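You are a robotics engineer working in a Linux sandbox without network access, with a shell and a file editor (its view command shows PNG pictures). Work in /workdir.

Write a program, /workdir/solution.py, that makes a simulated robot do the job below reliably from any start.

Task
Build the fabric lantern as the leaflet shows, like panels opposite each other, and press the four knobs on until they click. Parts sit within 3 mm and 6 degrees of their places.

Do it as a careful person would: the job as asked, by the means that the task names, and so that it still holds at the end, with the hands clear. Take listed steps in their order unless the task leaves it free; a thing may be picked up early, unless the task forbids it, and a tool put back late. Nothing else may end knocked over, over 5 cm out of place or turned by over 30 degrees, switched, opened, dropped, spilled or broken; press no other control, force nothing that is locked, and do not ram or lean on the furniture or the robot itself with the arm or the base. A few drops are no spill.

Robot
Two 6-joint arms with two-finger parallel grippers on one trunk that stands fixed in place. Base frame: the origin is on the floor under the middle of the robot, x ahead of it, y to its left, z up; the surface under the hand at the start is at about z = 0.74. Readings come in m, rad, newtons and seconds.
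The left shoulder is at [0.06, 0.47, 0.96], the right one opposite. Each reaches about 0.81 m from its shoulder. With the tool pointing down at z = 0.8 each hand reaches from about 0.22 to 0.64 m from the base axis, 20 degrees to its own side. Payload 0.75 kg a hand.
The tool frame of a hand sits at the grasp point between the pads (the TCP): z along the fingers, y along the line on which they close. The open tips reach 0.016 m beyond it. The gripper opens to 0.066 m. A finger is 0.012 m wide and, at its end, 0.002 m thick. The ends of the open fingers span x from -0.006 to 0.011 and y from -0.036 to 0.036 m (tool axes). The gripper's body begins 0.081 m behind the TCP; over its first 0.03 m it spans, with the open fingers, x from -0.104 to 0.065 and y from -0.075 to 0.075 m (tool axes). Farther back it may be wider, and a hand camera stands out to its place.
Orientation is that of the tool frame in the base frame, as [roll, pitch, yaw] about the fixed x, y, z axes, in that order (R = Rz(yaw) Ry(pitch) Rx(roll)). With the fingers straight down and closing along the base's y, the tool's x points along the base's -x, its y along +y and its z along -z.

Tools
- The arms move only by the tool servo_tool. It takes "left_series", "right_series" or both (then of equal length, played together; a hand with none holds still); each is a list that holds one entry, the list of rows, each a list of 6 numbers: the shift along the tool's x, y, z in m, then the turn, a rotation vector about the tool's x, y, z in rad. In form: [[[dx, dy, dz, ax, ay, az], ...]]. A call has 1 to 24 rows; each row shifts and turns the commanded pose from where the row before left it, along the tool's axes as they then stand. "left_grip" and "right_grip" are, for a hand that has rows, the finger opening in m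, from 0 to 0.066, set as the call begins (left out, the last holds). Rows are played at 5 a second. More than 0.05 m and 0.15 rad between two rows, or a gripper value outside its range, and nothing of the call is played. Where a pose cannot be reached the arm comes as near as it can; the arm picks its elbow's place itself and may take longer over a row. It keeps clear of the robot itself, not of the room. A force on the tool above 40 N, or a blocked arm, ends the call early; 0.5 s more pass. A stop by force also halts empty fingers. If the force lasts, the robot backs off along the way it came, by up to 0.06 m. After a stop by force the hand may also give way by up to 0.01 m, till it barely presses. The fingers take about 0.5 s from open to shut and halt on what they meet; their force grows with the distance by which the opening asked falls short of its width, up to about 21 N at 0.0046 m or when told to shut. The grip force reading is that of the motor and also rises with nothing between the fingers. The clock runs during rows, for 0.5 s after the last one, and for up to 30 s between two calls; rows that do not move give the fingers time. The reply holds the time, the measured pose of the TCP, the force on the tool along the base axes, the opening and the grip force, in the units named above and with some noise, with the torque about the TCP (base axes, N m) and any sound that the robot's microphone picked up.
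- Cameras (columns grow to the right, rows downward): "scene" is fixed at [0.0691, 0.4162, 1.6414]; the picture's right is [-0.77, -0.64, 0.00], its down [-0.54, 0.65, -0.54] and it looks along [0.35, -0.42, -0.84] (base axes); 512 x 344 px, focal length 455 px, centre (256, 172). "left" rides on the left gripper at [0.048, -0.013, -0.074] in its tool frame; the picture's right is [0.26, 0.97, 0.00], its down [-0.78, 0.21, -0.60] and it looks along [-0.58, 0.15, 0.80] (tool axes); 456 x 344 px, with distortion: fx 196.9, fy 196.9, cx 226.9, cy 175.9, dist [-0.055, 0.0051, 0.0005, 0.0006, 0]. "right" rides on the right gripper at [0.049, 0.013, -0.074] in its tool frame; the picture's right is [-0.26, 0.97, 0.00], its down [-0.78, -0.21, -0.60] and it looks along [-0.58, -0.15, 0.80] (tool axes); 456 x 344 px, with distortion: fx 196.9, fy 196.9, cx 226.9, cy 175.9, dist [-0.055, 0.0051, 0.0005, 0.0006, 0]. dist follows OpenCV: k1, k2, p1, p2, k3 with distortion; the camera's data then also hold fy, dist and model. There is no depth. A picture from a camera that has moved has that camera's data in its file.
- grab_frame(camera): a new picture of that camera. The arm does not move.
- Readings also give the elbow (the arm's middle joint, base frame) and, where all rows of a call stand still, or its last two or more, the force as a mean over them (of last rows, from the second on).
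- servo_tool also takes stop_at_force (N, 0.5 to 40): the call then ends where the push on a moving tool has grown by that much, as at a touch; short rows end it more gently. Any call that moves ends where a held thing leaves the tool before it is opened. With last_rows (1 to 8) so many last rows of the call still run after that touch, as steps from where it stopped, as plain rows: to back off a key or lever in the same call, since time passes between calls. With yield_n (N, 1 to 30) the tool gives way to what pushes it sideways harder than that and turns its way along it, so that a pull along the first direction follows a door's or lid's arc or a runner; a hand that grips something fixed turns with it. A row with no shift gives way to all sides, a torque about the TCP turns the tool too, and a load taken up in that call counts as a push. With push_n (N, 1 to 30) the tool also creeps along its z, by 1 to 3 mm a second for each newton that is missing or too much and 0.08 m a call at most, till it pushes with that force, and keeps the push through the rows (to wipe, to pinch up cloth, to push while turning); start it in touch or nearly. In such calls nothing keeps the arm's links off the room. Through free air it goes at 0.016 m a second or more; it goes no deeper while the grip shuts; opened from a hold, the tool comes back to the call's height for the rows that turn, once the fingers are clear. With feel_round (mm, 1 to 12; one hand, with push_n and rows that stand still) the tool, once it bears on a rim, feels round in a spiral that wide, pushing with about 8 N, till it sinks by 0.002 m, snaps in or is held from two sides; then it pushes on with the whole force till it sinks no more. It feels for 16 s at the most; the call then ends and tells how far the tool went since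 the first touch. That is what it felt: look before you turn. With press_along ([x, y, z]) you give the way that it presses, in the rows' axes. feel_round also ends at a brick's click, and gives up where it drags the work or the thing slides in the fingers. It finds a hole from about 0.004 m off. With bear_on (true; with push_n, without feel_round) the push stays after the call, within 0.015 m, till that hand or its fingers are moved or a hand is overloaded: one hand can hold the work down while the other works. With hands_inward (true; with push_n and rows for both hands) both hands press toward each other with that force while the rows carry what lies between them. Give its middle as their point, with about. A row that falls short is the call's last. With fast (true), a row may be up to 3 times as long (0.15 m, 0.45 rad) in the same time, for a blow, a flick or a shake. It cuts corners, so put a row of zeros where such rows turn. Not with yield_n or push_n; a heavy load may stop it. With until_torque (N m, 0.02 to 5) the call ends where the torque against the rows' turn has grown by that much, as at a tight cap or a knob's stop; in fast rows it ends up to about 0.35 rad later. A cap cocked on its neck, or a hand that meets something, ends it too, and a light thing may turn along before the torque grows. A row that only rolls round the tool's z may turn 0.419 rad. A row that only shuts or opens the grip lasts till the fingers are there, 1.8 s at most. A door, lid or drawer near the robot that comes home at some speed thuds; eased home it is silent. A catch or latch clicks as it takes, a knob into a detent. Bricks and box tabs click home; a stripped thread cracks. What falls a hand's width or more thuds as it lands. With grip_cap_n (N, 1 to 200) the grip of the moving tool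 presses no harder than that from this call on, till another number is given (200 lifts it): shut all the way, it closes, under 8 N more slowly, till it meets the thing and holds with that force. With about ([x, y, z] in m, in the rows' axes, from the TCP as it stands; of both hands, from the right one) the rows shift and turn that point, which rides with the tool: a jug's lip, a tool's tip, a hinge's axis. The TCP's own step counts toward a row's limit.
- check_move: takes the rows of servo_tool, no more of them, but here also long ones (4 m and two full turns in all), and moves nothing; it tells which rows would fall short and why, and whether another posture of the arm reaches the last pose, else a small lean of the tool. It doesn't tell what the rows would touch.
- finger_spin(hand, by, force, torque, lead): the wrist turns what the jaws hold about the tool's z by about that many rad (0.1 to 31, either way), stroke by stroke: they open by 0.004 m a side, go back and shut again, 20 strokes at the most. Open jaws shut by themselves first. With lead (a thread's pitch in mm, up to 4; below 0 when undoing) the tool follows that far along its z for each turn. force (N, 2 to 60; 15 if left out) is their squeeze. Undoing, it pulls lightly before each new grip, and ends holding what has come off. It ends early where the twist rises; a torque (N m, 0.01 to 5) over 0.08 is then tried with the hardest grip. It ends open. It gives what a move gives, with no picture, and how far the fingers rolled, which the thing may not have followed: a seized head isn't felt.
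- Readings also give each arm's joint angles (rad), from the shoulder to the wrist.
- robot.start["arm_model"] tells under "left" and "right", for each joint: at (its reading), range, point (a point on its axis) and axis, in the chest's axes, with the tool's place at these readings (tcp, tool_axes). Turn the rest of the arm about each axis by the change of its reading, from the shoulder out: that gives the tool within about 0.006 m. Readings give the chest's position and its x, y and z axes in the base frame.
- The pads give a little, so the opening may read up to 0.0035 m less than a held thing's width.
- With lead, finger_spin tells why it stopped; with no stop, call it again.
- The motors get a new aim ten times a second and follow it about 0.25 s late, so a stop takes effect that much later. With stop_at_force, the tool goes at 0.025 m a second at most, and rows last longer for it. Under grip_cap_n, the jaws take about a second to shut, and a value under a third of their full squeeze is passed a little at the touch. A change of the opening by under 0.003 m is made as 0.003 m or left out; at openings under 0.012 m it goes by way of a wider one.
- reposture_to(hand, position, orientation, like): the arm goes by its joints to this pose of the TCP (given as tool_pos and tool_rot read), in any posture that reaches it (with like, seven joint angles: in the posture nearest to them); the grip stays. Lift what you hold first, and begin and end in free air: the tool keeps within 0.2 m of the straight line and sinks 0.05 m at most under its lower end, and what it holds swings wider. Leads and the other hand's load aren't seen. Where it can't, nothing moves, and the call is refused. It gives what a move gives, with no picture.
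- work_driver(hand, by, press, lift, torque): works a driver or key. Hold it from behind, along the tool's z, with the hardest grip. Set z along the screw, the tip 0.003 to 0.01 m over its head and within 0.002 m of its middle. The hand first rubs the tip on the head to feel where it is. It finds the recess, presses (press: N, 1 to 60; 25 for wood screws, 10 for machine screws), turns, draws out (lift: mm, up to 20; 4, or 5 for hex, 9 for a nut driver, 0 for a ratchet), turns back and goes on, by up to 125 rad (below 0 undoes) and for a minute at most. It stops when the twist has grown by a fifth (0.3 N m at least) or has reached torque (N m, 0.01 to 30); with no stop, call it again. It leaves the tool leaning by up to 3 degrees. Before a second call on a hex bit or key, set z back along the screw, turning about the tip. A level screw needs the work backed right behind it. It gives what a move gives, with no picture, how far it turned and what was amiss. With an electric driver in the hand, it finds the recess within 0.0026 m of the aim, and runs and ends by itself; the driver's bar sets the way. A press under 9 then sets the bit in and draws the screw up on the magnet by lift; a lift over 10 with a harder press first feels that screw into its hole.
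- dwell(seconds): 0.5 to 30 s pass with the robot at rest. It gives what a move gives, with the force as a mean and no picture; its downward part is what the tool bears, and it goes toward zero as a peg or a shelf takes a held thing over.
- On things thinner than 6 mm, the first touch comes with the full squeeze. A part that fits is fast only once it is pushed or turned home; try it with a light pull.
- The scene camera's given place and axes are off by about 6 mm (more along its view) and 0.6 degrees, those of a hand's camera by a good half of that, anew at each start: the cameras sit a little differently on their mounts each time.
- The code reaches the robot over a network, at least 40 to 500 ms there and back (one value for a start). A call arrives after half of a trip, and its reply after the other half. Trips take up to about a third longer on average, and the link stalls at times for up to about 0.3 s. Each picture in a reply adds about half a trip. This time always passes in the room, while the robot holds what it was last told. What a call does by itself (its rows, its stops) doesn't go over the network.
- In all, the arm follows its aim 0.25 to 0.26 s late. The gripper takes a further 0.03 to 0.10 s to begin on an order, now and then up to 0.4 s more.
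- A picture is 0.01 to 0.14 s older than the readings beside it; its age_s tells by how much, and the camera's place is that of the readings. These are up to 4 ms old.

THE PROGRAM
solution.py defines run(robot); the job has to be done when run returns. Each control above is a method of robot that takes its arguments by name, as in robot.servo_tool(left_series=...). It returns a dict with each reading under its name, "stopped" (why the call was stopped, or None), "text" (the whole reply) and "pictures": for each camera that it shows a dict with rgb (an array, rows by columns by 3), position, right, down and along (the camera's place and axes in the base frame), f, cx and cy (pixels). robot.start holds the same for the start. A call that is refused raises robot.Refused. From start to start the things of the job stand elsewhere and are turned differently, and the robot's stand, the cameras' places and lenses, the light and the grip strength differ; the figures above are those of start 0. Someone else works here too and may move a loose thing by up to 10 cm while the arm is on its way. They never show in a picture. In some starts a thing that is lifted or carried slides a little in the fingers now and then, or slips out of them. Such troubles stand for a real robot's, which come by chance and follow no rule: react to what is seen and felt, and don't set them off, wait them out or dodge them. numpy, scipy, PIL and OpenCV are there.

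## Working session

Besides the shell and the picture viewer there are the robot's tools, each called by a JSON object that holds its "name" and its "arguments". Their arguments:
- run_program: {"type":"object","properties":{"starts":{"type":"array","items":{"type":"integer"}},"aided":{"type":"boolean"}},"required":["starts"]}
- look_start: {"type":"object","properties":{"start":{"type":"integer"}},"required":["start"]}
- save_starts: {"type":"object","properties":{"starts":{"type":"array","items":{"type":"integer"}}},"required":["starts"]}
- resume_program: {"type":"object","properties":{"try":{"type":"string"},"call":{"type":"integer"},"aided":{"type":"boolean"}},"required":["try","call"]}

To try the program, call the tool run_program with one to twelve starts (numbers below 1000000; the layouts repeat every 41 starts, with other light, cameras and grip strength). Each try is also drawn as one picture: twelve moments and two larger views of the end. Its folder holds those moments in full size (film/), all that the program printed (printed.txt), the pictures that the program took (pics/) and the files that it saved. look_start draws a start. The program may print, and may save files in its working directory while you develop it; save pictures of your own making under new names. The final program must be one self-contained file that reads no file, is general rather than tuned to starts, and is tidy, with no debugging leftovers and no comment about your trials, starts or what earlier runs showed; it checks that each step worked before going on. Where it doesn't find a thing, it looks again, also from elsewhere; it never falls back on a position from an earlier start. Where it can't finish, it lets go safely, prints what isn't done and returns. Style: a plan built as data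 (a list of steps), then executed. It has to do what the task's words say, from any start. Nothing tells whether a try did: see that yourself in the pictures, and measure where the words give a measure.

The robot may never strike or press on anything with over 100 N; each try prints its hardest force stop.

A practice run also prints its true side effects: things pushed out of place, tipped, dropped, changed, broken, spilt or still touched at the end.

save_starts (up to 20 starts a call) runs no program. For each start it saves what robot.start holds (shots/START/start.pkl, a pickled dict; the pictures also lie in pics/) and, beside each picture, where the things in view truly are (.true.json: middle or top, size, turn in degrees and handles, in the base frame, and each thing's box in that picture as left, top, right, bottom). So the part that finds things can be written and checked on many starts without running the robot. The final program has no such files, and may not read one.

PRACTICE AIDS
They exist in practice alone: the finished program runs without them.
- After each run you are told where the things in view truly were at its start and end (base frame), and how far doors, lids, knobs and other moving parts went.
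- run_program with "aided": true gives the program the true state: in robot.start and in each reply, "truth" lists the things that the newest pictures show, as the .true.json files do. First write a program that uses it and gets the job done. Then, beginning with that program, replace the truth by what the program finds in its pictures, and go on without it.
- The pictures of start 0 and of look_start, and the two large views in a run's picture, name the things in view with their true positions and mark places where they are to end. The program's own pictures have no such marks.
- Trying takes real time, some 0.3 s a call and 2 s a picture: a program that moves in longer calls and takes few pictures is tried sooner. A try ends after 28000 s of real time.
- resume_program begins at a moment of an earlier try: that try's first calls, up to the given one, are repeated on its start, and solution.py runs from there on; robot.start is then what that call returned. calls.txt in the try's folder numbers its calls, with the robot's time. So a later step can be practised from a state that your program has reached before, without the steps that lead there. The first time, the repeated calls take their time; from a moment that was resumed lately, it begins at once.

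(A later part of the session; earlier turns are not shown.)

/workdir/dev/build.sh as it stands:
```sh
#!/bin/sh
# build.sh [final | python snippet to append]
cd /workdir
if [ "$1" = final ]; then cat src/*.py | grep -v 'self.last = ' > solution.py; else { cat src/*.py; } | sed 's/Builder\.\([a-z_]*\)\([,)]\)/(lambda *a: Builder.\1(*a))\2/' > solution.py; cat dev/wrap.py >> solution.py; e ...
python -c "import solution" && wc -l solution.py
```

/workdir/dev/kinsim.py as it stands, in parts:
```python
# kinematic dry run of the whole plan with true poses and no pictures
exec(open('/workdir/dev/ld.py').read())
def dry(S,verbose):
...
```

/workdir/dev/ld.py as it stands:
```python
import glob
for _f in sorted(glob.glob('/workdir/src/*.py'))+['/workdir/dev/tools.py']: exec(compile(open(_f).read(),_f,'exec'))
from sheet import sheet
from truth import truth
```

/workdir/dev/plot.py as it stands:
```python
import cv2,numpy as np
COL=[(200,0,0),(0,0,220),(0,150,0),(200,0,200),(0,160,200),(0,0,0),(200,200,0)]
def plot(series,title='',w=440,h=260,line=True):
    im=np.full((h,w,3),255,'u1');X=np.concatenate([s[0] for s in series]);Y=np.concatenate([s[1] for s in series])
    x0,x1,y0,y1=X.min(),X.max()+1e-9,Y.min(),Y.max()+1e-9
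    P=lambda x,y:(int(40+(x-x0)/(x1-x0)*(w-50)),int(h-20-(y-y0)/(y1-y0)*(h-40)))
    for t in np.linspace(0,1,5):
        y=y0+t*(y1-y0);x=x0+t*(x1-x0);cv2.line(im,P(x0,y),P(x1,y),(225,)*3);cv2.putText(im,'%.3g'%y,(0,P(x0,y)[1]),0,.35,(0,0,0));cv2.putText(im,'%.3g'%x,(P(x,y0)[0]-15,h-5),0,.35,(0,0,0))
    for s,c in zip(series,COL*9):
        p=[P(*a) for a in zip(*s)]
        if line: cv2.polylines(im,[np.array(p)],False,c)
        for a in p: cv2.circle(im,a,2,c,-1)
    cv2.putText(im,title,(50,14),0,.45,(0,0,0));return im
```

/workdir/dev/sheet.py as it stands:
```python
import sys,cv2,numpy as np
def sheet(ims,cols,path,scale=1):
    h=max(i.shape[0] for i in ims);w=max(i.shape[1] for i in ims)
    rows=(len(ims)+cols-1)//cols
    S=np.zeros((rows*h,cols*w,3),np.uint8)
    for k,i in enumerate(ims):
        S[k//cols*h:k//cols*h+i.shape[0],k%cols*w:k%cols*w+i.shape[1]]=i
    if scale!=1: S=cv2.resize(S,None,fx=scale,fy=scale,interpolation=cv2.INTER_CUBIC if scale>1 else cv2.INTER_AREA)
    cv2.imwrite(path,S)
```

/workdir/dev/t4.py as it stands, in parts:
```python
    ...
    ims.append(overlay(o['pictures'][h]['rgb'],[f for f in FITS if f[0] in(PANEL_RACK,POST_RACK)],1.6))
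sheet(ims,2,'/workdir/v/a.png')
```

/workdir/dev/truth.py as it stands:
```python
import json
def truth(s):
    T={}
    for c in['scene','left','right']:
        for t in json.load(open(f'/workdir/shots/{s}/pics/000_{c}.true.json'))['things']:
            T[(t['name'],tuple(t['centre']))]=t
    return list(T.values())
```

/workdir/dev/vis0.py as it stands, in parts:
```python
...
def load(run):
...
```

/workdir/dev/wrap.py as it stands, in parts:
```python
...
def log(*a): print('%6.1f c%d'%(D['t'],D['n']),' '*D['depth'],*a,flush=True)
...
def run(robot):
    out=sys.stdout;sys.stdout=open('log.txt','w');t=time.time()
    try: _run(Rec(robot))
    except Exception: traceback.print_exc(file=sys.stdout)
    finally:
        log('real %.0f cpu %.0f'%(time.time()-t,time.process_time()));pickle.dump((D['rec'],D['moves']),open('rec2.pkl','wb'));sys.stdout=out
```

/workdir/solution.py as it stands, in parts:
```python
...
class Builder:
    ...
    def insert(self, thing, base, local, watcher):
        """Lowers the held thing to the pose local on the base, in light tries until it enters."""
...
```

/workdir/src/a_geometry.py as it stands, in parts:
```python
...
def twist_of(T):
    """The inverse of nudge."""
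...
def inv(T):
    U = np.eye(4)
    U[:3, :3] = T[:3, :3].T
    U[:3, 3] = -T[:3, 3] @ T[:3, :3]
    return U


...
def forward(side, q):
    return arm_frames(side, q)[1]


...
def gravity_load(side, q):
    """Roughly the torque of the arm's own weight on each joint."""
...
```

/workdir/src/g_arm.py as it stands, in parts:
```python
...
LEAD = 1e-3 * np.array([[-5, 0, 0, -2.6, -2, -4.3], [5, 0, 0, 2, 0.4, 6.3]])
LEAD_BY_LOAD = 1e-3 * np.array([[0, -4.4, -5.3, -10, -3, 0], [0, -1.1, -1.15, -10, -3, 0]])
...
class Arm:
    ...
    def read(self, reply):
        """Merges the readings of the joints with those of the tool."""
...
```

```bash
cd /workdir; ls runs | tail -4; for d in runs/015*; do echo == $d; grep -v ' move \| look ' $d/log.txt | cut -c1-170 | tail -60; done
```

```text
015_start0
015_start1
015_start2
015_start3
== runs/015_start0
  53.7 c27   >examine  post[505. 163. 835.]
  58.7 c29   >examine  red panel[ 440. -264.  815.] red panel[ 415. -353.  815.]
  66.8 c32   >examine  red panel[ 416. -351.  815.]
  74.1 c35   >examine  cream panel[ 401. -403.  816.]
  77.8 c37  >bring_base 
  77.8 c37   >set_aside  cup[340.  48. 750.]
  77.8 c37    >seize  cup[340.  48. 750.] left cost 1.3 lean 0 goal [370. 390. 740.]
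  95.3 c46    >carry_over  left  0.03
 104.7 c50    >let_go left 
 104.7 c50     >push left 0
 108.8 c54   >seize  base[ 306. -108.  752.] right cost 0.6 lean 0 goal [290. -70. 740.]
 132.7 c63   >let_go right 
 132.7 c63    >push right 0
 137.2 c67  >fit  cup[ 0.  0. 18.]
 137.2 c67   >seize  cup[370. 390. 750.] left cost 3.8 lean 10 goal [301. -78. 758.]
 149.7 c74   >carry_over  left  0.02
 149.7 c74    >park right
 159.4 c77   >post_watcher  left  
 159.4 c77   >insert  cup[298. -79. 784.] base[302. -78. 752.]  
 168.8 c83   >let_go left 
 168.8 c83    >push left 0
 173.2 c87  >fit  candle[ 0.  0. 21.]
 173.2 c87   >seize  candle[495. -92. 769.] right cost 1.1 lean 10 goal [302. -78. 761.]
 173.2 c87    >park left
 195.1 c99   >carry_over  right  0.031
 198.3 c101   >post_watcher  right  
 205.6 c103   >insert  candle[302. -78. 822.] base[302. -78. 752.]  left
 212.1 c109   >let_go right 
 212.1 c109    >push right 0
 216.4 c114  >clear_work_space 
 216.4 c114   >set_aside  knob[263.  42. 749.]
 216.4 c114    >seize  knob[263.  42. 749.] left cost 4.8 lean 8 goal [295. 115. 740.]
 216.4 c114     >park right
 237.9 c123    >carry_over  left  0.03
 244.6 c127    >let_go left 
 244.6 c127     >push left 0
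 248.8 c131  >fit  post[ 50. -50.  24.]
 248.8 c131   >seize  post[518. 264. 835.] left cost 2.5 lean 30 goal [ 274. -143.  764.]
 263.6 c140   >carry_over  left  0.03
 271.5 c143   >post_watcher  left  
 277.0 c144   >insert  post[ 273. -150.  864.] base[302. -79. 752.]  right
stand post 1 in its socket: the post did not enter
 331.2 c188  >let_go left 
 331.2 c188   >push left 0
 335.6 c191  >forget  post[ 265. -114.  878.]
 335.6 c191  >fit  post[ 50. -50.  24.]
 335.6 c191   >seize  post[513. 211. 835.] left cost 2.9 lean 30 goal [ 274. -143.  764.]
 351.6 c202   >carry_over  left  0.03
 351.6 c202    >park right
 362.1 c205   >post_watcher  left  
 369.7 c207   >insert  post[ 271. -146.  863.] base[302. -79. 752.]  right
stand post 1 in its socket: the post did not enter
 426.9 c253  >let_go left 
 426.9 c253   >push left 0
 431.6 c256  >forget  post[ 264. -117.  880.]
 431.6 c256  >withdraw 
 431.6 c256   >park left
 436.4 c257   >park right
Not done: stand post 1 in its socket; stand post 2 in its socket
 443.2 c259  real 675 cpu 36
== runs/015_start1
 190.5 c84    >carry_over  right  0.03
 199.9 c88    >let_go right 
 199.9 c88     >push right 0
 204.6 c92   >seize  base[579.  -9. 752.] right cost 7.3 lean 26 goal [290. -70. 740.]
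 237.8 c105   >let_go right 
 237.8 c105    >push right 0
 243.2 c109  >fit  cup[ 0.  0. 18.]
 243.2 c109   >seize  cup[ 347. -189.  750.] right cost 2.4 lean 0 goal [301. -74. 758.]
 257.1 c116   >carry_over  right  0.02
 259.9 c118   >post_watcher  right  
 259.9 c118   >insert  cup[301. -73. 788.] base[301. -74. 752.]  
 266.8 c122   >let_go right 
 266.8 c122    >push right 0
 271.8 c126  >fit  candle[ 0.  0. 21.]
 271.8 c126   >seize  candle[ 396. -367.  769.] right cost 0.7 lean 0 goal [302. -75. 761.]
 291.9 c137   >carry_over  right  0.031
 296.2 c139   >post_watcher  right  
 302.7 c140   >insert  candle[300. -78. 818.] base[302. -75. 752.]  left
 312.1 c147   >let_go right 
 312.1 c147    >push right 0
 317.1 c151   >forget  candle[302. -75. 790.]
 317.1 c152   >examine  candle[302. -75. 790.]
set the candle into the cup: the candle does not sit in its place
 321.0 c154  >fit  candle[ 0.  0. 21.]
 321.0 c154   >scan 
 324.8 c156   >scan 
 329.9 c158   >scan 
 335.0 c160   >scan 
 338.3 c162   >scan 
 343.7 c164   >scan 
 348.0 c166   >scan 
 353.7 c168   >scan 
 358.4 c170   >scan 
 364.0 c172   >scan 
 369.3 c174   >scan 
 378.0 c177   >scan 
 380.9 c179   >scan 
 387.1 c181   >scan 
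 395.7 c184   >scan 
 408.2 c187   >scan 
 413.3 c189   >scan 
 417.2 c191   >scan 
 420.9 c193   >scan 
 424.3 c195   >scan 
 428.2 c197   >scan 
 432.6 c199   >scan 
 438.0 c201   >scan 
 442.7 c203   >scan 
 447.3 c205   >scan 
 452.3 c207   >scan 
 457.6 c209   >scan 
 462.5 c211   >scan 
 466.8 c213   >scan 
 470.5 c215   >scan 
set the candle into the cup: no candle was found
 475.6 c217  >withdraw 
 475.6 c217   >park left
 480.0 c218   >park right
Not done: set the candle into the cup; clear the space around the base; stand post 1 in its socket; stand post 2 in its socket
 484.3 c219  real 627 cpu 43
== runs/015_start2
  62.4 c30   >examine  post[490. 343. 835.]
  71.6 c33    >forget  candle[461.  63. 769.]
  71.6 c33  >bring_base 
  71.6 c33   >set_aside  knob[328.  10. 749.]
  71.6 c33    >seize  knob[328.  10. 749.] left cost 3.3 lean 0 goal [320. 140. 740.]
  71.6 c33     >park right
  97.3 c39     FOUND candle[402.  88. 769.] tilt 0
 104.6 c43    >carry_over  left  0.03
 111.6 c47    >let_go left 
 111.6 c47     >push left 0
 116.0 c51   >set_aside  knob[268. -87. 749.]
 116.0 c51    >seize  knob[268. -87. 749.] right cost 4.3 lean 8 goal [ 320. -485.  740.]
 116.0 c51     >park left
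 137.2 c60    >carry_over  right  0.03
 148.7 c64    >let_go right 
 148.7 c64     >push right 0
 153.1 c68   >seize  base[439. -78. 752.] right cost 0.7 lean 0 goal [290. -70. 740.]
 173.3 c75   >let_go right 
 173.3 c75    >push right 0
 178.0 c79  >fit  cup[ 0.  0. 18.]
 178.0 c79   >seize  cup[ 335. -244.  750.] right cost 2.4 lean 0 goal [300. -73. 758.]
 190.9 c86   >carry_over  right  0.02
 193.8 c88   >post_watcher  right  
 199.9 c89   >insert  cup[301. -73. 787.] base[300. -74. 752.]  left
 206.4 c95   >let_go right 
 206.4 c95    >push right 0
 210.9 c100  >fit  candle[ 0.  0. 21.]
 210.9 c100   >seize  candle[401.  88. 769.] left cost 1.2 lean 10 goal [301. -74. 761.]
 210.9 c100    >park right
 228.2 c108   >carry_over  left  0.031
 231.0 c110   >post_watcher  left  
 238.8 c112   >insert  candle[298. -75. 820.] base[300. -73. 752.]  right
 247.4 c119   >let_go left 
 247.4 c119    >push left 0
 252.1 c124  >clear_work_space 
 252.1 c124   >set_aside  knob[302.  62. 749.]
 252.1 c124    >seize  knob[302.  62. 749.] left cost 3.4 lean 0 goal [370. 415. 740.]
 271.7 c135    >carry_over  left  0.03
 282.6 c139    >let_go left 
 282.6 c139     >push left 0
 286.8 c143  >fit  post[ 50. -50.  24.]
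 286.8 c143   >seize  post[485. 291. 835.] left cost 2.3 lean 25 goal [ 272. -139.  764.]
 299.9 c150   >carry_over  left  0.03
 306.4 c152   >post_watcher  left  
 306.4 c152   >insert  post[ 274. -134.  863.] base[300. -74. 752.]  right
 321.0 c162   >let_go left 
 321.0 c162    >push left 0
 325.6 c167  >fit  post[50. 50. 24.]
 325.6 c167   >seize  post[489. 343. 835.] left cost 1.7 lean 25 goal [ 365. -102.  764.]
 341.6 c175   >carry_over  left  0.03
 341.6 c175    >park right
 353.8 c179   >post_watcher  left  
 359.5 c180   >insert  post[ 362. -105.  865.] base[300. -74. 752.]  right
 373.4 c190   >let_go left 
 373.4 c190    >push left 0
 378.1 c195  >withdraw 
 378.1 c195   >park left
 383.5 c196   >park right
The lantern is built.
 388.2 c197  real 572 cpu 40
== runs/015_start3
 100.2 c52  >bring_base 
 100.2 c52   >park left
 106.1 c53   >seize  base[ 314. -284.  752.] right cost 0.5 lean 0 goal [290. -70. 740.]
 120.6 c60   >let_go right 
 120.6 c60    >push right 0
 124.7 c64  >fit  cup[ 0.  0. 18.]
 124.7 c64   >seize  cup[525. -66. 750.] right cost 3.9 lean 10 goal [297. -79. 758.]
 140.4 c75   >carry_over  right  0.02
 144.0 c77   >post_watcher  right  
 149.4 c78   >insert  cup[295. -80. 789.] base[297. -79. 752.]  left
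 156.2 c85   >let_go right 
 156.2 c85    >push right 0
set the cup into the base: the cup does not sit in its place
 160.4 c90  >fit  cup[ 0.  0. 18.]
 160.4 c90   >seize  cup[298. -77. 765.] right cost 5.4 lean 0 goal [297. -79. 758.]
 160.4 c90    >park left
 177.3 c99   >carry_over  right  0.02
 178.6 c101   >post_watcher  right  
 185.0 c102   >insert  cup[297. -80. 788.] base[297. -79. 752.]  left
 191.6 c109   >let_go right 
 191.6 c109    >push right 0
 195.8 c114  >fit  candle[ 0.  0. 21.]
 195.8 c114   >seize  candle[605.  79. 769.] left cost 4.4 lean 30 goal [297. -79. 761.]
 213.7 c122   >carry_over  left  0.031
 213.7 c122    >park right
 221.4 c125   >post_watcher  left  
 224.8 c126   >insert  candle[296. -79. 823.] base[297. -79. 752.]  right
 233.3 c134   >let_go left 
 233.3 c134    >push left 0
 237.5 c139  >clear_work_space 
 237.5 c139   >set_aside  knob[369.  48. 749.]
 237.5 c139    >seize  knob[369.  48. 749.] left cost 3.1 lean 0 goal [320. 165. 740.]
 250.6 c146    >carry_over  left  0.03
 256.9 c150    >let_go left 
 256.9 c150     >push left 0
 260.9 c154  >fit  post[ 50. -50.  24.]
 260.9 c154   >seize  post[590. 280. 835.] left cost 2.6 lean 30 goal [ 269. -144.  764.]
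 272.4 c161   >carry_over  left  0.03
 272.4 c161    >park right
 282.0 c165   >post_watcher  left  
 287.9 c166   >insert  post[ 267. -148.  867.] base[297. -79. 752.]  right
stand post 1 in its socket: the post did not enter
 338.6 c211  >let_go left 
 338.6 c211   >push left 0
 343.9 c214  >forget  post[ 264. -124.  886.]
 343.9 c214  >fit  post[ 50. -50.  24.]
 343.9 c214   >seize  post[580. 331. 835.] left cost 2.6 lean 25 goal [ 270. -144.  764.]
 356.7 c222   >carry_over  left  0.03
 356.7 c222    >park right
 367.5 c225   >post_watcher  left  
 373.6 c226   >insert  post[ 270. -146.  869.] base[297. -79. 752.]  right
stand post 1 in its socket: the post did not enter
 432.8 c273  >let_go left 
 432.8 c273   >push left 0
 438.6 c276  >forget  post[ 261. -130.  893.]
 438.6 c276  >withdraw 
 438.6 c276   >park left
 443.5 c277   >park right
Not done: stand post 1 in its socket; stand post 2 in its socket
 449.0 c278  real 700 cpu 33
```

```bash
cd /workdir
cat > dev/lg.sh <<'E'
#!/bin/sh
awk -v a=$2 -v b=$3 '{n=substr($2,2)+0; if(n>=a&&n<=b) print}' /workdir/runs/$1/log.txt | sed 's/^ *[0-9.]* //; s/  */ /g; s/\[ /[/g; s/\. / /g' | cut -c1-${4:-190}
E
chmod +x dev/lg.sh; cat > dev/ov.py <<'E'
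import sys,glob,cv2;sys.path.insert(0,'/workdir/dev')
from sheet import sheet
ims=[]
for a in sys.argv[1:]:
    if 'start' in a: run=a;continue
    n,*c=a.split(':');im=cv2.imread(glob.glob(f'/workdir/runs/{run}/o{int(n):04d}*.jpg')[0])
    if c:
        x,y,r=map(int,c);im=cv2.resize(cv2.getRectSubPix(im,(2*r,2*r),(x,y)),(480,480),interpolation=cv2.INTER_CUBIC)
    cv2.putText(im,n,(5,20),0,.7,(0,0,255),2);ims.append(im)
big=ims[0].shape[1]>500
sheet(ims,min(len(ims),2 if big and len(ims)<5 else 3),'/workdir/v/a.png',(1 if len(ims)==1 else .8 if len(ims)<5 else .55) if big else 1)
E
wc -l src/*.py | tail -1; dev/lg.sh 015_start0 131 160; echo; dev/lg.sh 015_start2 150 167
```

```text
 1727 total
c131 look l top:100 kno:81 kno:82 kno!:100
c131 >fit post[50 -50 24.]
c131 >seize post[518 264 835.] left cost 2.5 lean 30 goal [274 -143 764.]
c132 move l 1 [303.9 109.4 793.1] F [-0.4 0.7 -3.4] open 36.4 
c133 move l 12 [494.7 267 932.3] F [0.2 -0.1 3 ] open 36.4 
c134 look l pos:88 pos:87 pos:91 pos:95 RK:97
c135 move l 6 [515.1 264.7 898.5] F [-8.5 3.6 -0.5] open 36.4 
c136 move l 3 [518.3 265 894 ] F [-8 4 0.7] open 36.4 
c137 move l 3 [515.8 264.1 892.9] F [-3.7 1.2 -2.3] open 36.4 
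c138 move l 3 [517.2 263.5 893.8] F [-1.3 1.9 -1 ] open 36.4 
c139 move l 1 [517.9 264.1 894.4] F [-1.6 0.8 -0.1] open 17.4 
c140 move l 6 [518.3 263.2 925.2] F [-0.3 0.1 -5.8] open 17.4 
c140 >carry_over left 0.03
c142 move l 26 [270.1 -146.3 922.5] F [-4.1 16.5 -2.4] open 17.4 
c143 look l *pos:84 bas:98 RK:100 red!:69/62 red!:73 cre!:70/68 kno:100
c143 >post_watcher left 
c144 move r 20 [252.4 -304.5 875.7] F [0.7 -0.5 4.1] open 56.2 
c144 >insert post[273 -150 864.] base[302 -79 752.] right
c145 look r OFF [-3.6 -5.4 29.1 -13 -4.9 34.9] RK:100 cre!:66/84 *pos:92 red!:57/84 bas:73 top:71 can!:83 cup!:29 kno:91 kno:84
c146 move l 4 [272.7 -143 924.7] F [-0.8 -2 0.1] open 17.4 OFF [-0.7 -0.6 30.6 3.9 2.2 1.5]
c147 move l 3 [273.7 -141.7 916.2] F [-0.9 1.6 1.2] open 17.4 OFF [1.7 0.3 22.1 4 -5.5 -0.7]
c148 look l OFF [2.5 -0.1 21.7 1.9 -6 -0.5] *pos:80 bas:98 RK:100 red!:78 cre!:67 red!:67/56 cre!:44/86 kno:95
c149 look r OFF [2.3 0.8 21.8 8 -5.2 1.3] RK:100 cre!:69/86 *pos:97 red!:48/78 bas:65/77 top:73 can!:95 kno:86 kno:83
c150 move l 3 [272.5 -142.1 913.7] F [2 -6.8 1.9] open 17.4 OFF [-0.4 0.6 19.6 7 1.8 1.2]
c151 move l 5 [273.4 -144.4 910.5] F [4.5 -13.4 6.7] open 17.4 OFF [0.3 -4.2 16.4 -10.7 -3.5 -0.1]
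c152 move l 3 [271.8 -141.5 910.8] F [3 -7.3 -3.6] open 17.4 OFF [-0.5 1 16.7 4.4 -0.4 0.7]
c153 move l 5 [273.3 -144.4 910.2] F [5.1 -12.7 6.7] open 17.4 OFF [0.1 -4.9 16.1 -16.3 -3.1 -0.2]
c154 move l 3 [272.4 -143.9 917.5] F [-3.5 10 -1.9] open 17.4 OFF [-1.1 -2.6 23.4 -4.4 1.3 0.9]
c155 look l OFF [-0.7 0.4 23.4 11 1.7 -1.8] *pos:85 bas:98 RK:100 red:82 red!:54/46 cre!:72 kno:95
c156 look r OFF [-1.5 8.6 22.9 35.5 23 -42.9] RK:98 cre!:65/88 *pos:49/97 red!:52/78 bas:63/78 top:68/73 can!:92 cup!:0 kno:86 kno:75
c157 move l 4 [275.4 -147 914.6] F [3 -8 1.7] open 17.4 OFF [3.2 0.4 20 6.3 -5.5 -1.7]
c158 move l 6 [274.5 -149 910.3] F [4.4 -11.9 6.1] open 17.4 OFF [0.7 -3.7 15.7 -13.2 1.8 -3.4]
c159 move l 3 [273 -148.3 916.4] F [-2.3 8.3 -2.8] open 17.4 OFF [-1.6 -0.6 21.8 1 9.9 -0.2]
c160 move l 6 [274 -148.7 909.8] F [0.9 -4.5 3.8] open 17.4 OFF [0.1 -3.4 15.2 -14.6 3.2 -4.5]

c150 move l 6 [483.9 292.5 923.1] F [0.9 -1 -5.5] open 17.3 
c150 >carry_over left 0.03
c151 move l 24 [273.5 -134.7 922.6] F [-0.8 -0.1 2.8] open 17.3 
c152 look l *pos:85 bas:100 RK!:78 cre!:61/62 can!:100
c152 >post_watcher left 
c152 >insert post[274 -134 863.] base[300 -74 752.] right
c153 look r OFF [2.5 4.7 27.7 12.3 4.8 2.6] *pos:94 bas:80 RK!:100 top:97 can:74 cup!:19/67 kno:95 kno:100 kno:100
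c154 move l 3 [274.4 -135.1 918.8] F [-2.5 10.3 0.4] open 17.3 OFF [3.6 3.4 24.2 11.5 -1 2.2]
c155 move l 3 [273.6 -136.5 912.3] F [3.7 -10 0.5] open 17.3 OFF [1.6 1.2 17.7 3.4 4.5 1.7]
c156 look l OFF [1.8 1.3 17.3 3.4 4.8 7.3] *pos:86 bas:100 RK:86 cre!:63/61 can!:100
c157 look r OFF [1.8 1.4 17.4 2.3 5 7.7] bas:80 *pos:95 RK!:100 top:96 can:68/72 cup!:19/67 kno:95 kno:100 kno:100
c158 move l 3 [274.4 -138.6 919.5] F [-2.4 10.1 -1.9] open 17.3 OFF [2.7 -2.4 24.9 -7.6 -2.5 5.9]
c159 move l 7 [273.5 -138.8 910.4] F [5 -12.8 5.8] open 17.3 OFF [1.5 -2.9 15.8 -12.3 -0.1 4.6]
c160 move l 3 [271 -137.6 914.5] F [-3.5 8.4 -3.2] open 17.3 OFF [-1.3 0.8 19.8 -0.2 6.4 -3.8]
c161 move l 5 [272.2 -138.3 903.1] F [-5.8 13.9 -1.1] open 17.3 OFF [0.2 0.9 8.5 9.6 1 -4.2]
c162 move l 6 [272.8 -138.4 895.2] F [2.4 -6.4 3.4] open 17.1 OFF [0.4 0.2 0.6 5.8 3.9 -2.5]
c162 >let_go left 
c162 >push left 0
c163 move l 2 [272.8 -138.6 898.1] F [-0.2 0.9 1 ] open 17.1 
c164 move l 1 [272.9 -138.7 898.3] F [-2.9 6.6 0.2] open 36.2 
c165 move l 7 [267 -122.7 936.7] F [6.6 -16.2 0 ] open 36.2 
c166 look r OFF [0.1 -0.4 0.8 0.7 5.3 -3.9] bas:80 pos:91 RK!:100 top:96 can:81 cup!:19/62 kno:95 kno:100 kno:100
c167 look l OFF [-0.2 -0.3 0.7 -1.2 2.1 -2.7] pos:93 bas:98 RK:83 red:79 cre:74 can:100
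c167 >fit post[50 50 24.]
c167 >seize post[489 343 835.] left cost 1.7 lean 25 goal [365 -102 764.]
```

```bash
cd /workdir; cat > dev/lag.py <<'E'
exec(open('/workdir/dev/ld.py').read())
from plot import plot
M=[];
for i,r in enumerate(sorted(glob.glob('/workdir/runs/%s*'%sys.argv[1]))):
    for m in pickle.load(open(r+'/rec2.pkl','rb'))[1]:
        if not m[5]: M.append((i,*m))
ims=[]
for j in range(6):
    d=np.array([m[3][j]-m[2][j] for m in M]);lag=np.array([m[4][j]-m[5][j] for m in M])*1e3;ld=np.array([gravity_load(m[1],m[5])[j] if j in(1,2,3,4) else m[5][j] for m in M])
    ims.append(plot([(ld[s],lag[s]) for s in(d>.05,d<-.05,(d>1e-5)&(d<=.05),(d<-1e-5)&(d>=-.05))],'j%d lag vs load'%j,line=False))
for j in range(6):
    d=np.array([m[3][j]-m[2][j] for m in M])*1e3;e=np.array([m[5][j]-m[3][j] for m in M])*1e3;run=np.array([m[0] for m in M])
    ims.append(plot([(d[run==i].clip(-60,60),e[run==i]) for i in set(run)],'j%d err vs step'%j,line=False))
sheet(ims,3,'/workdir/v/b.png')
E
OMP_NUM_THREADS=1 python dev/lag.py 015; python dev/ov.py 015_start0 148 149 155 156; cat /tmp/kin.txt | cut -c1-260
```

```text
2 49s L117 T628 kno:R8/4 kno:L0/3 bas:R0/1 cup:R0/2 can:L10/1 kno:L0/3 pos:L25/2 pos:L25/1 pos:L5/1 pos:L5/0 red:R0/0 red:R5/1 cre:R0/0 cre:R10/1 top:L19/1 kno:R0/3 kno:L24/7 kno:L24/7 kno:L8/4
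3 192s L100 T553 bas:R8/1 cup:R10/4 can:L30/4 kno:L0/3 pos:L25/2(none) pos:L25/2 pos:L0/1(none) pos:L5/0 red:R0/0 red:R10/1 cre:R0/0 cre:R10/1 top:L18/1 kno:L8/4 kno:L24/7 kno:L24/7 kno:L8/4 FAIL press knob 4 on: the right arm has no free way
4 46s L120 T634 can:L10/1 cup:R0/1 kno:L0/3 kno:R0/3 bas:R8/1 cup:R0/3 can:L10/1 pos:L25/2 pos:L25/1 pos:L5/1 pos:L5/0 red:R0/0 red:R5/0 cre:R0/0 cre:R10/1 top:L18/1 kno:R0/3 kno:R0/3 kno:L24/7 kno:L0/4
5 44s L114 T672 can:R0/0 kno:L24/7 bas:R8/2 cup:R0/2 can:R0/1 kno:L0/3 pos:L30/3 pos:L40/4 pos:L15/2 pos:L10/0(none) red:R0/0 red:R5/0 cre:R0/0 cre:R10/1 top:L19/1 kno:R0/3 kno:L24/7 kno:L24/7 kno:L0/4
6 37s L105 T628 cup:R0/1 kno:R0/3 bas:R0/1 cup:R0/2 can:L10/1 pos:L25/2(none) pos:L30/2 pos:L10/1(none) pos:L5/0(none) red:R0/0 red:R5/1 cre:R0/0 cre:R10/1 top:L18/1 kno:R0/3 kno:L24/6 kno:R32/7 kno:L24/6
7 32s L108 T606 can:L0/0 kno:R16/5 bas:R0/0 cup:L10/3 can:L10/1 pos:L25/2(none) pos:L25/2 pos:L5/1(none) pos:L5/0 red:R0/0 red:R5/1 cre:R0/0 cre:R10/1 top:L19/1 kno:R0/3 kno:L24/6 kno:L24/7 kno:L24/8
8 44s L111 T605 kno:R24/7 kno:L16/5 bas:R0/1 cup:R0/3 can:R20/3 kno:R0/3 pos:L25/2(none) pos:L25/1 pos:L5/1(none) pos:L5/0 red:R0/0 red:R5/1 cre:R0/0 cre:R10/1 top:L19/1 kno:R0/3 kno:R0/3 kno:L24/7 kno:L8/4
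9 4s L3 T18 bas:R0/1 FAIL set the cup into the base: there is no way to move the cup
10 31s L99 T561 bas:R0/1 cup:R0/3 can:R0/1(none) pos:L25/2 pos:L25/1 pos:L5/1(none) pos:L5/0(none) red:R0/0 red:R5/0 cre:R0/0 cre:R10/1 top:L19/1 kno:L8/4 kno:R24/6 kno:L24/6 kno:R24/8
11 42s L105 T614 kno:L0/3 kno:R8/4 bas:L16/12 cup:R0/4 can:R10/2 pos:L15/1(none) pos:L15/1 pos:L0/1(none) pos:L0/0(none) red:R0/0 red:R15/1 cre:R0/0 cre:R20/2 top:L12/1 kno:L0/3 kno:R0/3 kno:R16/4 kno:L0/3
12 41s L117 T627 can:R0/0 kno:R0/3 kno:R24/6 bas:R0/0 cup:R0/2 can:R0/1 pos:L25/2 pos:L25/1 pos:L5/1 pos:L5/0 red:R0/0 red:R5/0 cre:R0/0 cre:R10/1 top:L19/1 kno:R0/3 kno:R0/3 kno:R0/3 kno:L0/4
13 54s L108 T627 can:R0/0 kno:L0/3 bas:R0/1 cup:R0/2(none) can:R0/1 kno:R0/3 pos:L25/3(none) pos:L25/2 pos:L0/1(none) pos:L5/0 red:R0/0 red:R5/1 cre:R0/0 cre:R10/1 top:L18/1 kno:R0/3 kno:L24/7 kno:L24/7 kno:L8/4
14 19s L81 T442 bas:L8/1 cup:R10/5(none) can:R0/1(none) pos:L25/2 pos:L25/2 pos:L5/1 pos:L5/0 red:R0/0 red:R5/0 cre:R0/0 cre:R10/1 top:L19/1 kno:R0/3
15 32s L80 T446 can:R0/0 cup:R20/3 kno:L0/3 bas:R0/0 cup:R0/2 can:R0/1 pos:L25/2(none) pos:L25/1 pos:L5/1 pos:L5/0 red:R0/0 red:R5/1 cre:R0/0 cre:R10/1 top:L19/1 FAIL lay the top frame on the pins: the left arm has no free way
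16 93s L88 T511 cup:R0/1 bas:R0/1 cup:R0/2 can:R40/7 pos:L25/2(none) pos:L25/2 pos:L5/1(none) pos:L5/0(none) red:R0/0 red:R5/0 cre:R0/0 cre:R10/1 top:L19/1 kno:L8/4 kno:L24/8 kno:L24/9 FAIL press knob 3 on: the left arm has no free way
17 29s L111 T579 kno:R0/3 bas:L16/2 cup:R0/2 can:R20/3 pos:L25/2 pos:L25/1 pos:L5/1 pos:L5/0 red:R0/0 red:R5/0 cre:R0/0 cre:R10/1 top:L19/1 kno:R0/3 kno:R0/3 kno:L24/7 kno:L8/4
```

View /workdir/v/b.png

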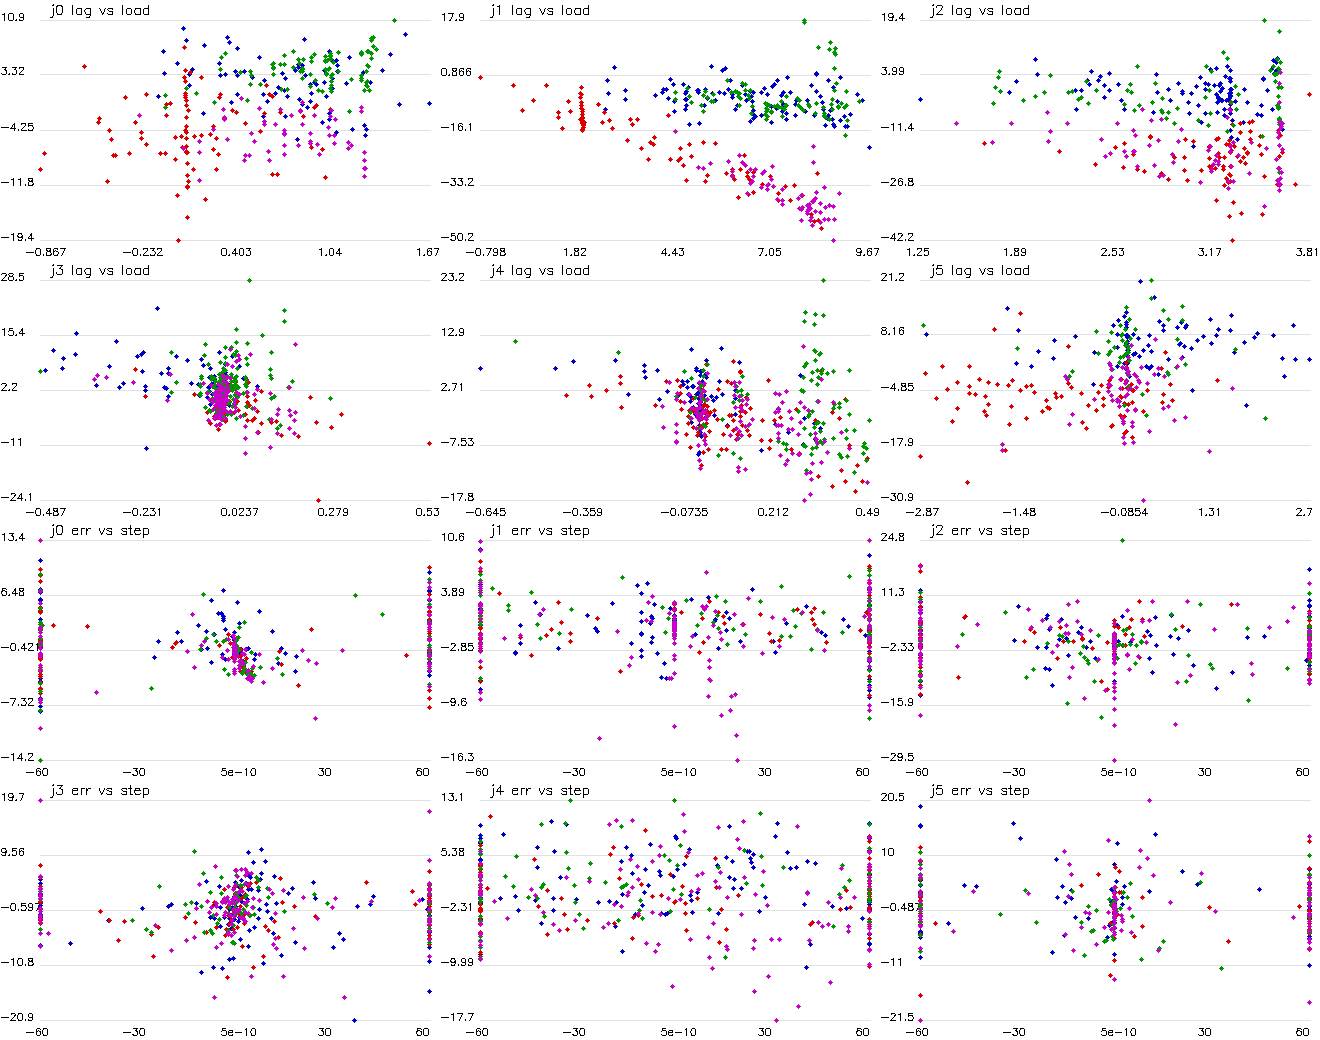

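View /workdir/v/a.png

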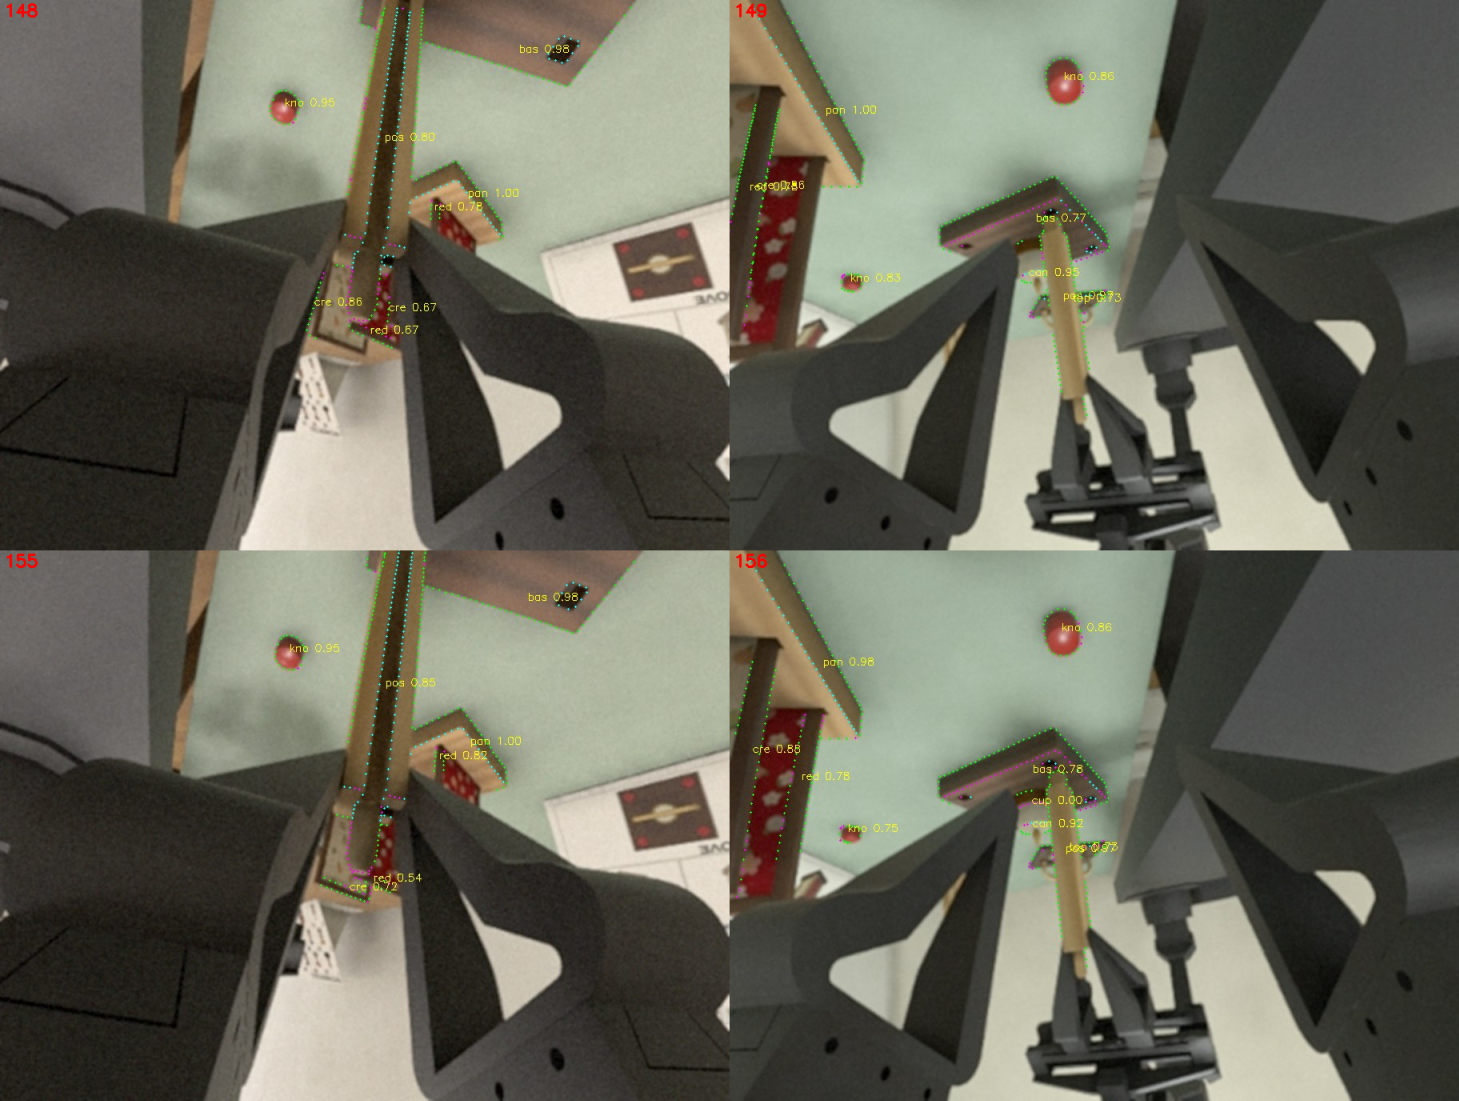

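```bash
cd /workdir; pkill -f kinsim; cat > dev/lag2.py <<'E'
exec(open('/workdir/dev/ld.py').read())
from plot import plot
ims=[];Z=[]
for i,r in enumerate(sorted(glob.glob('/workdir/runs/%s*'%sys.argv[1]))):
    M=pickle.load(open(r+'/rec2.pkl','rb'))[1]
    for side in(1,-1):
        X=[]
        for s,st,goal,cmd,q,touch,pace,held,n in M:
            if s!=side or touch or abs(goal-st)[[0,1,2]].min()<.012: continue
            way=np.sign(goal-st);f,u=LEAD+LEAD_BY_LOAD*gravity_load(s,q);l=f+(u-f)*(way+1)/2
            A=forward(s,cmd);B=forward(s,q+l);t=twist_of(inv(A)@B);X.append(np.r_[n,A[:3,:3]@t[:3]*1e3,A[:3,:3]@t[3:]*1e3,pace])
        X=np.array(X);print(r[-10:],side,len(X),X[:,1:7].mean(0),X[:,1:7].std(0));Z.append(X)
        if i<3: ims+=[plot([(X[:,0],X[:,k]) for k in ks],'%d %d'%(i,side),w=380) for ks in((1,2,3),(4,5,6))]
Z=np.vstack(Z);print(Z[Z[:,7]<.5].std(0),Z[Z[:,7]>.5].std(0))
sheet(ims,4,'/workdir/v/b.png')
L=pickle.load(open(r+'/rec2.pkl','rb'))[0];print(L[1][2]['text'][:900]);print(L[3][2]['text'][:300])
E
OMP_NUM_THREADS=1 python dev/lag2.py 015; head -c 900 runs/015_start3/calls.txt; grep == runs/014_start3/log.txt; grep still runs/014_start3/log.txt | head -5
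```

```text
015_start0 1 19 [-0.98 -0.35 -0.38  1.4  -0.24 -0.35] [2.08 1.24 1.52 3.69 2.14 3.26]
015_start0 -1 20 [-0.4  -0.26 -0.2  -0.12  1.52  0.86] [1.29 1.02 1.31 2.31 2.65 3.94]
015_start1 1 25 [-0.73 -0.18  0.55  0.93 -0.64 -0.89] [1.42 1.26 0.92 2.62 2.75 3.18]
015_start1 -1 39 [-0.09 -0.88 -1.18 -3.7   1.83  0.09] [1.5  1.46 0.85 3.48 2.73 4.07]
015_start2 1 14 [-0.33 -0.16 -0.35  0.35  0.94 -0.2 ] [1.73 1.63 0.67 2.27 3.14 3.51]
015_start2 -1 18 [-0.31  0.31 -0.36 -0.33  0.29  1.  ] [1.42 1.31 0.77 1.79 3.01 2.83]
015_start3 1 27 [-0.13 -0.15 -0.22  0.1   0.94 -0.13] [1.73 1.36 1.82 4.35 2.61 3.39]
015_start3 -1 22 [ 0.17  0.51 -0.8  -1.79  0.41 -0.98] [1.64 1.51 1.01 3.17 3.6  3.77]
[49.54  1.03  1.35  3.11  7.29  1.57  1.51  0.  ] [76.16  1.65  1.43  1.16  3.45  2.95  3.68  0.06]
t: 1.6
left_tool_pos: [0.3453, 0.2367, 1.0846]
left_tool_rot: [3.126, -0.017, 3.138]
left_wrist_force: [-1.1, 0.9, -0.8]
left_torque: [0.05, 0.07, 0.02]
left_opening: 0.0659
left_grasp_force: 0.1
left_joint angles: [0.686, 0.049, 0.0, 1.429, 0.0, 1.686, 0.682]
left_elbow: [0.1169, 0.4228, 1.2569]
right_tool_pos: [0.2788, -0.0724, 1.0697]
right_tool_rot: [-3.124, -0.01, -3.138]
right_wrist_force: [-0.7, 1.3, -0.8]
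right_torque: [-0.08, -0.03, -0.04]
right_opening: 0.0659
right_grasp_force: 0.1
right_joint angles: [1.068, 0.363, 0.0, 1.04, 0.0, 1.759, 1.063]
right_elbow: [0.138, -0.3279, 1.2189]
chest position: [-0.0, 0.0001, 0.9599]
chest axes: [[1.0, 0.0, 0.0], [0.0, 1.0, 0.0], [0.0, 0.0, 1.0]]
t: 5.6
left_tool_pos: [0.3458, 0.2363, 1.0847]
left_tool_rot: [3.129, -0.014, 3.138]
left_wrist_force: [0.8, 0.1, -1.0]
left_torque: [0.02, 0.09, 0.02]
left_opening: 0.0659
left_grasp_force: 0.0
left_joint angles: [0.686, 0.049, 0.0, 1.429, 0.0, 1.682, 0.682]
left_elbow: [0.1169, 0.4228, 1.2569]
rig
1 1.6 s reposture_to
2 2.5 s reposture_to
3 5.6 s servo_tool
4 5.7 s grab_frame
5 9.3 s servo_tool
6 9.4 s grab_frame
7 11.7 s servo_tool
8 11.9 s grab_frame
9 15.2 s servo_tool
10 15.4 s grab_frame
11 20.2 s servo_tool
12 20.3 s grab_frame
13 23.4 s servo_tool
14 23.6 s grab_frame
15 26.8 s servo_tool
16 27.0 s grab_frame
17 31.1 s servo_tool
18 31.2 s grab_frame
19 34.7 s servo_tool
20 34.9 s grab_frame
21 38.5 s servo_tool
22 38.7 s grab_frame
23 41.6 s servo_tool
24 41.7 s grab_frame
25 45.3 s servo_tool
26 45.5 s grab_frame
27 49.2 s servo_tool
28 49.3 s grab_frame
29 53.6 s servo_tool
30 53.7 s grab_frame
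31 58.0 s servo_tool
32 58.2 s grab_frame
33 64.2 s servo_tool
34 65.0 s servo_tool
35 65.2 s grab_frame
36 69.2 s servo_tool
37 69.4 s grab_frame
38 72.1 s servo_tool
39 72.2 s grab_frame
40 74.7 s servo_tool
41 74.8 s grab_frame
42 79.5 s servo_tool
43 79.7 s grab_frame
44 84.2 == stop [ 0.1  0.4 -0.9 -0.2 -0.7 -0.1] [0.1 0.5 0.5 1.4 3.5 0.1]
== yield [ 0.4 -0.6 -1.9 -0.8  0.6 -0. ] [0.2 0.3 0.7 1.3 3.8 0.1]
== fast [ 0.3 -1.9  1.1 -1.2 -1.8 -0.1] [0.3 0.5 0.9 1.4 2.5 0. ]
== torque [ 0.1 -2.2 -2.3 -0.8 -0.3 -0.1] [0.2 0.1 1.3 2.  4.2 0.1]
== still [-0.1 -1.5 -4.5 -0.1  1.8  0.1] [0.2 0.6 1.7 1.5 3.1 0.4]
== slow [-0.6 -0.8 -2.9  0.2  3.   0.4] [0.6 0.3 2.  1.4 4.5 0.4]
== nohold [-1.  -1.4 -0.3 -0.3 -2.4  0.7] [0.3 0.5 0.9 1.8 4.  0.4]
still [ 0.3 -1.9 -2.6 -1.9 -0.9  0. ] [-0.   0.1] 106.6 None
still [-0.  -2.  -2.6 -0.1  2.5 -0.1] [0.  0.5] 110.8 None
still [ 0.1 -2.1 -2.5 -0.  -1.1 -0.1] [-0.   0.1] 115.0 None
still [-0.4 -1.5 -4.  -0.2  5.5 -0.2] [0. 0.] 119.2 None
still [-0.  -2.3 -3.6 -0.1 -2.1 -0.1] [0. 0.] 123.4 None
```

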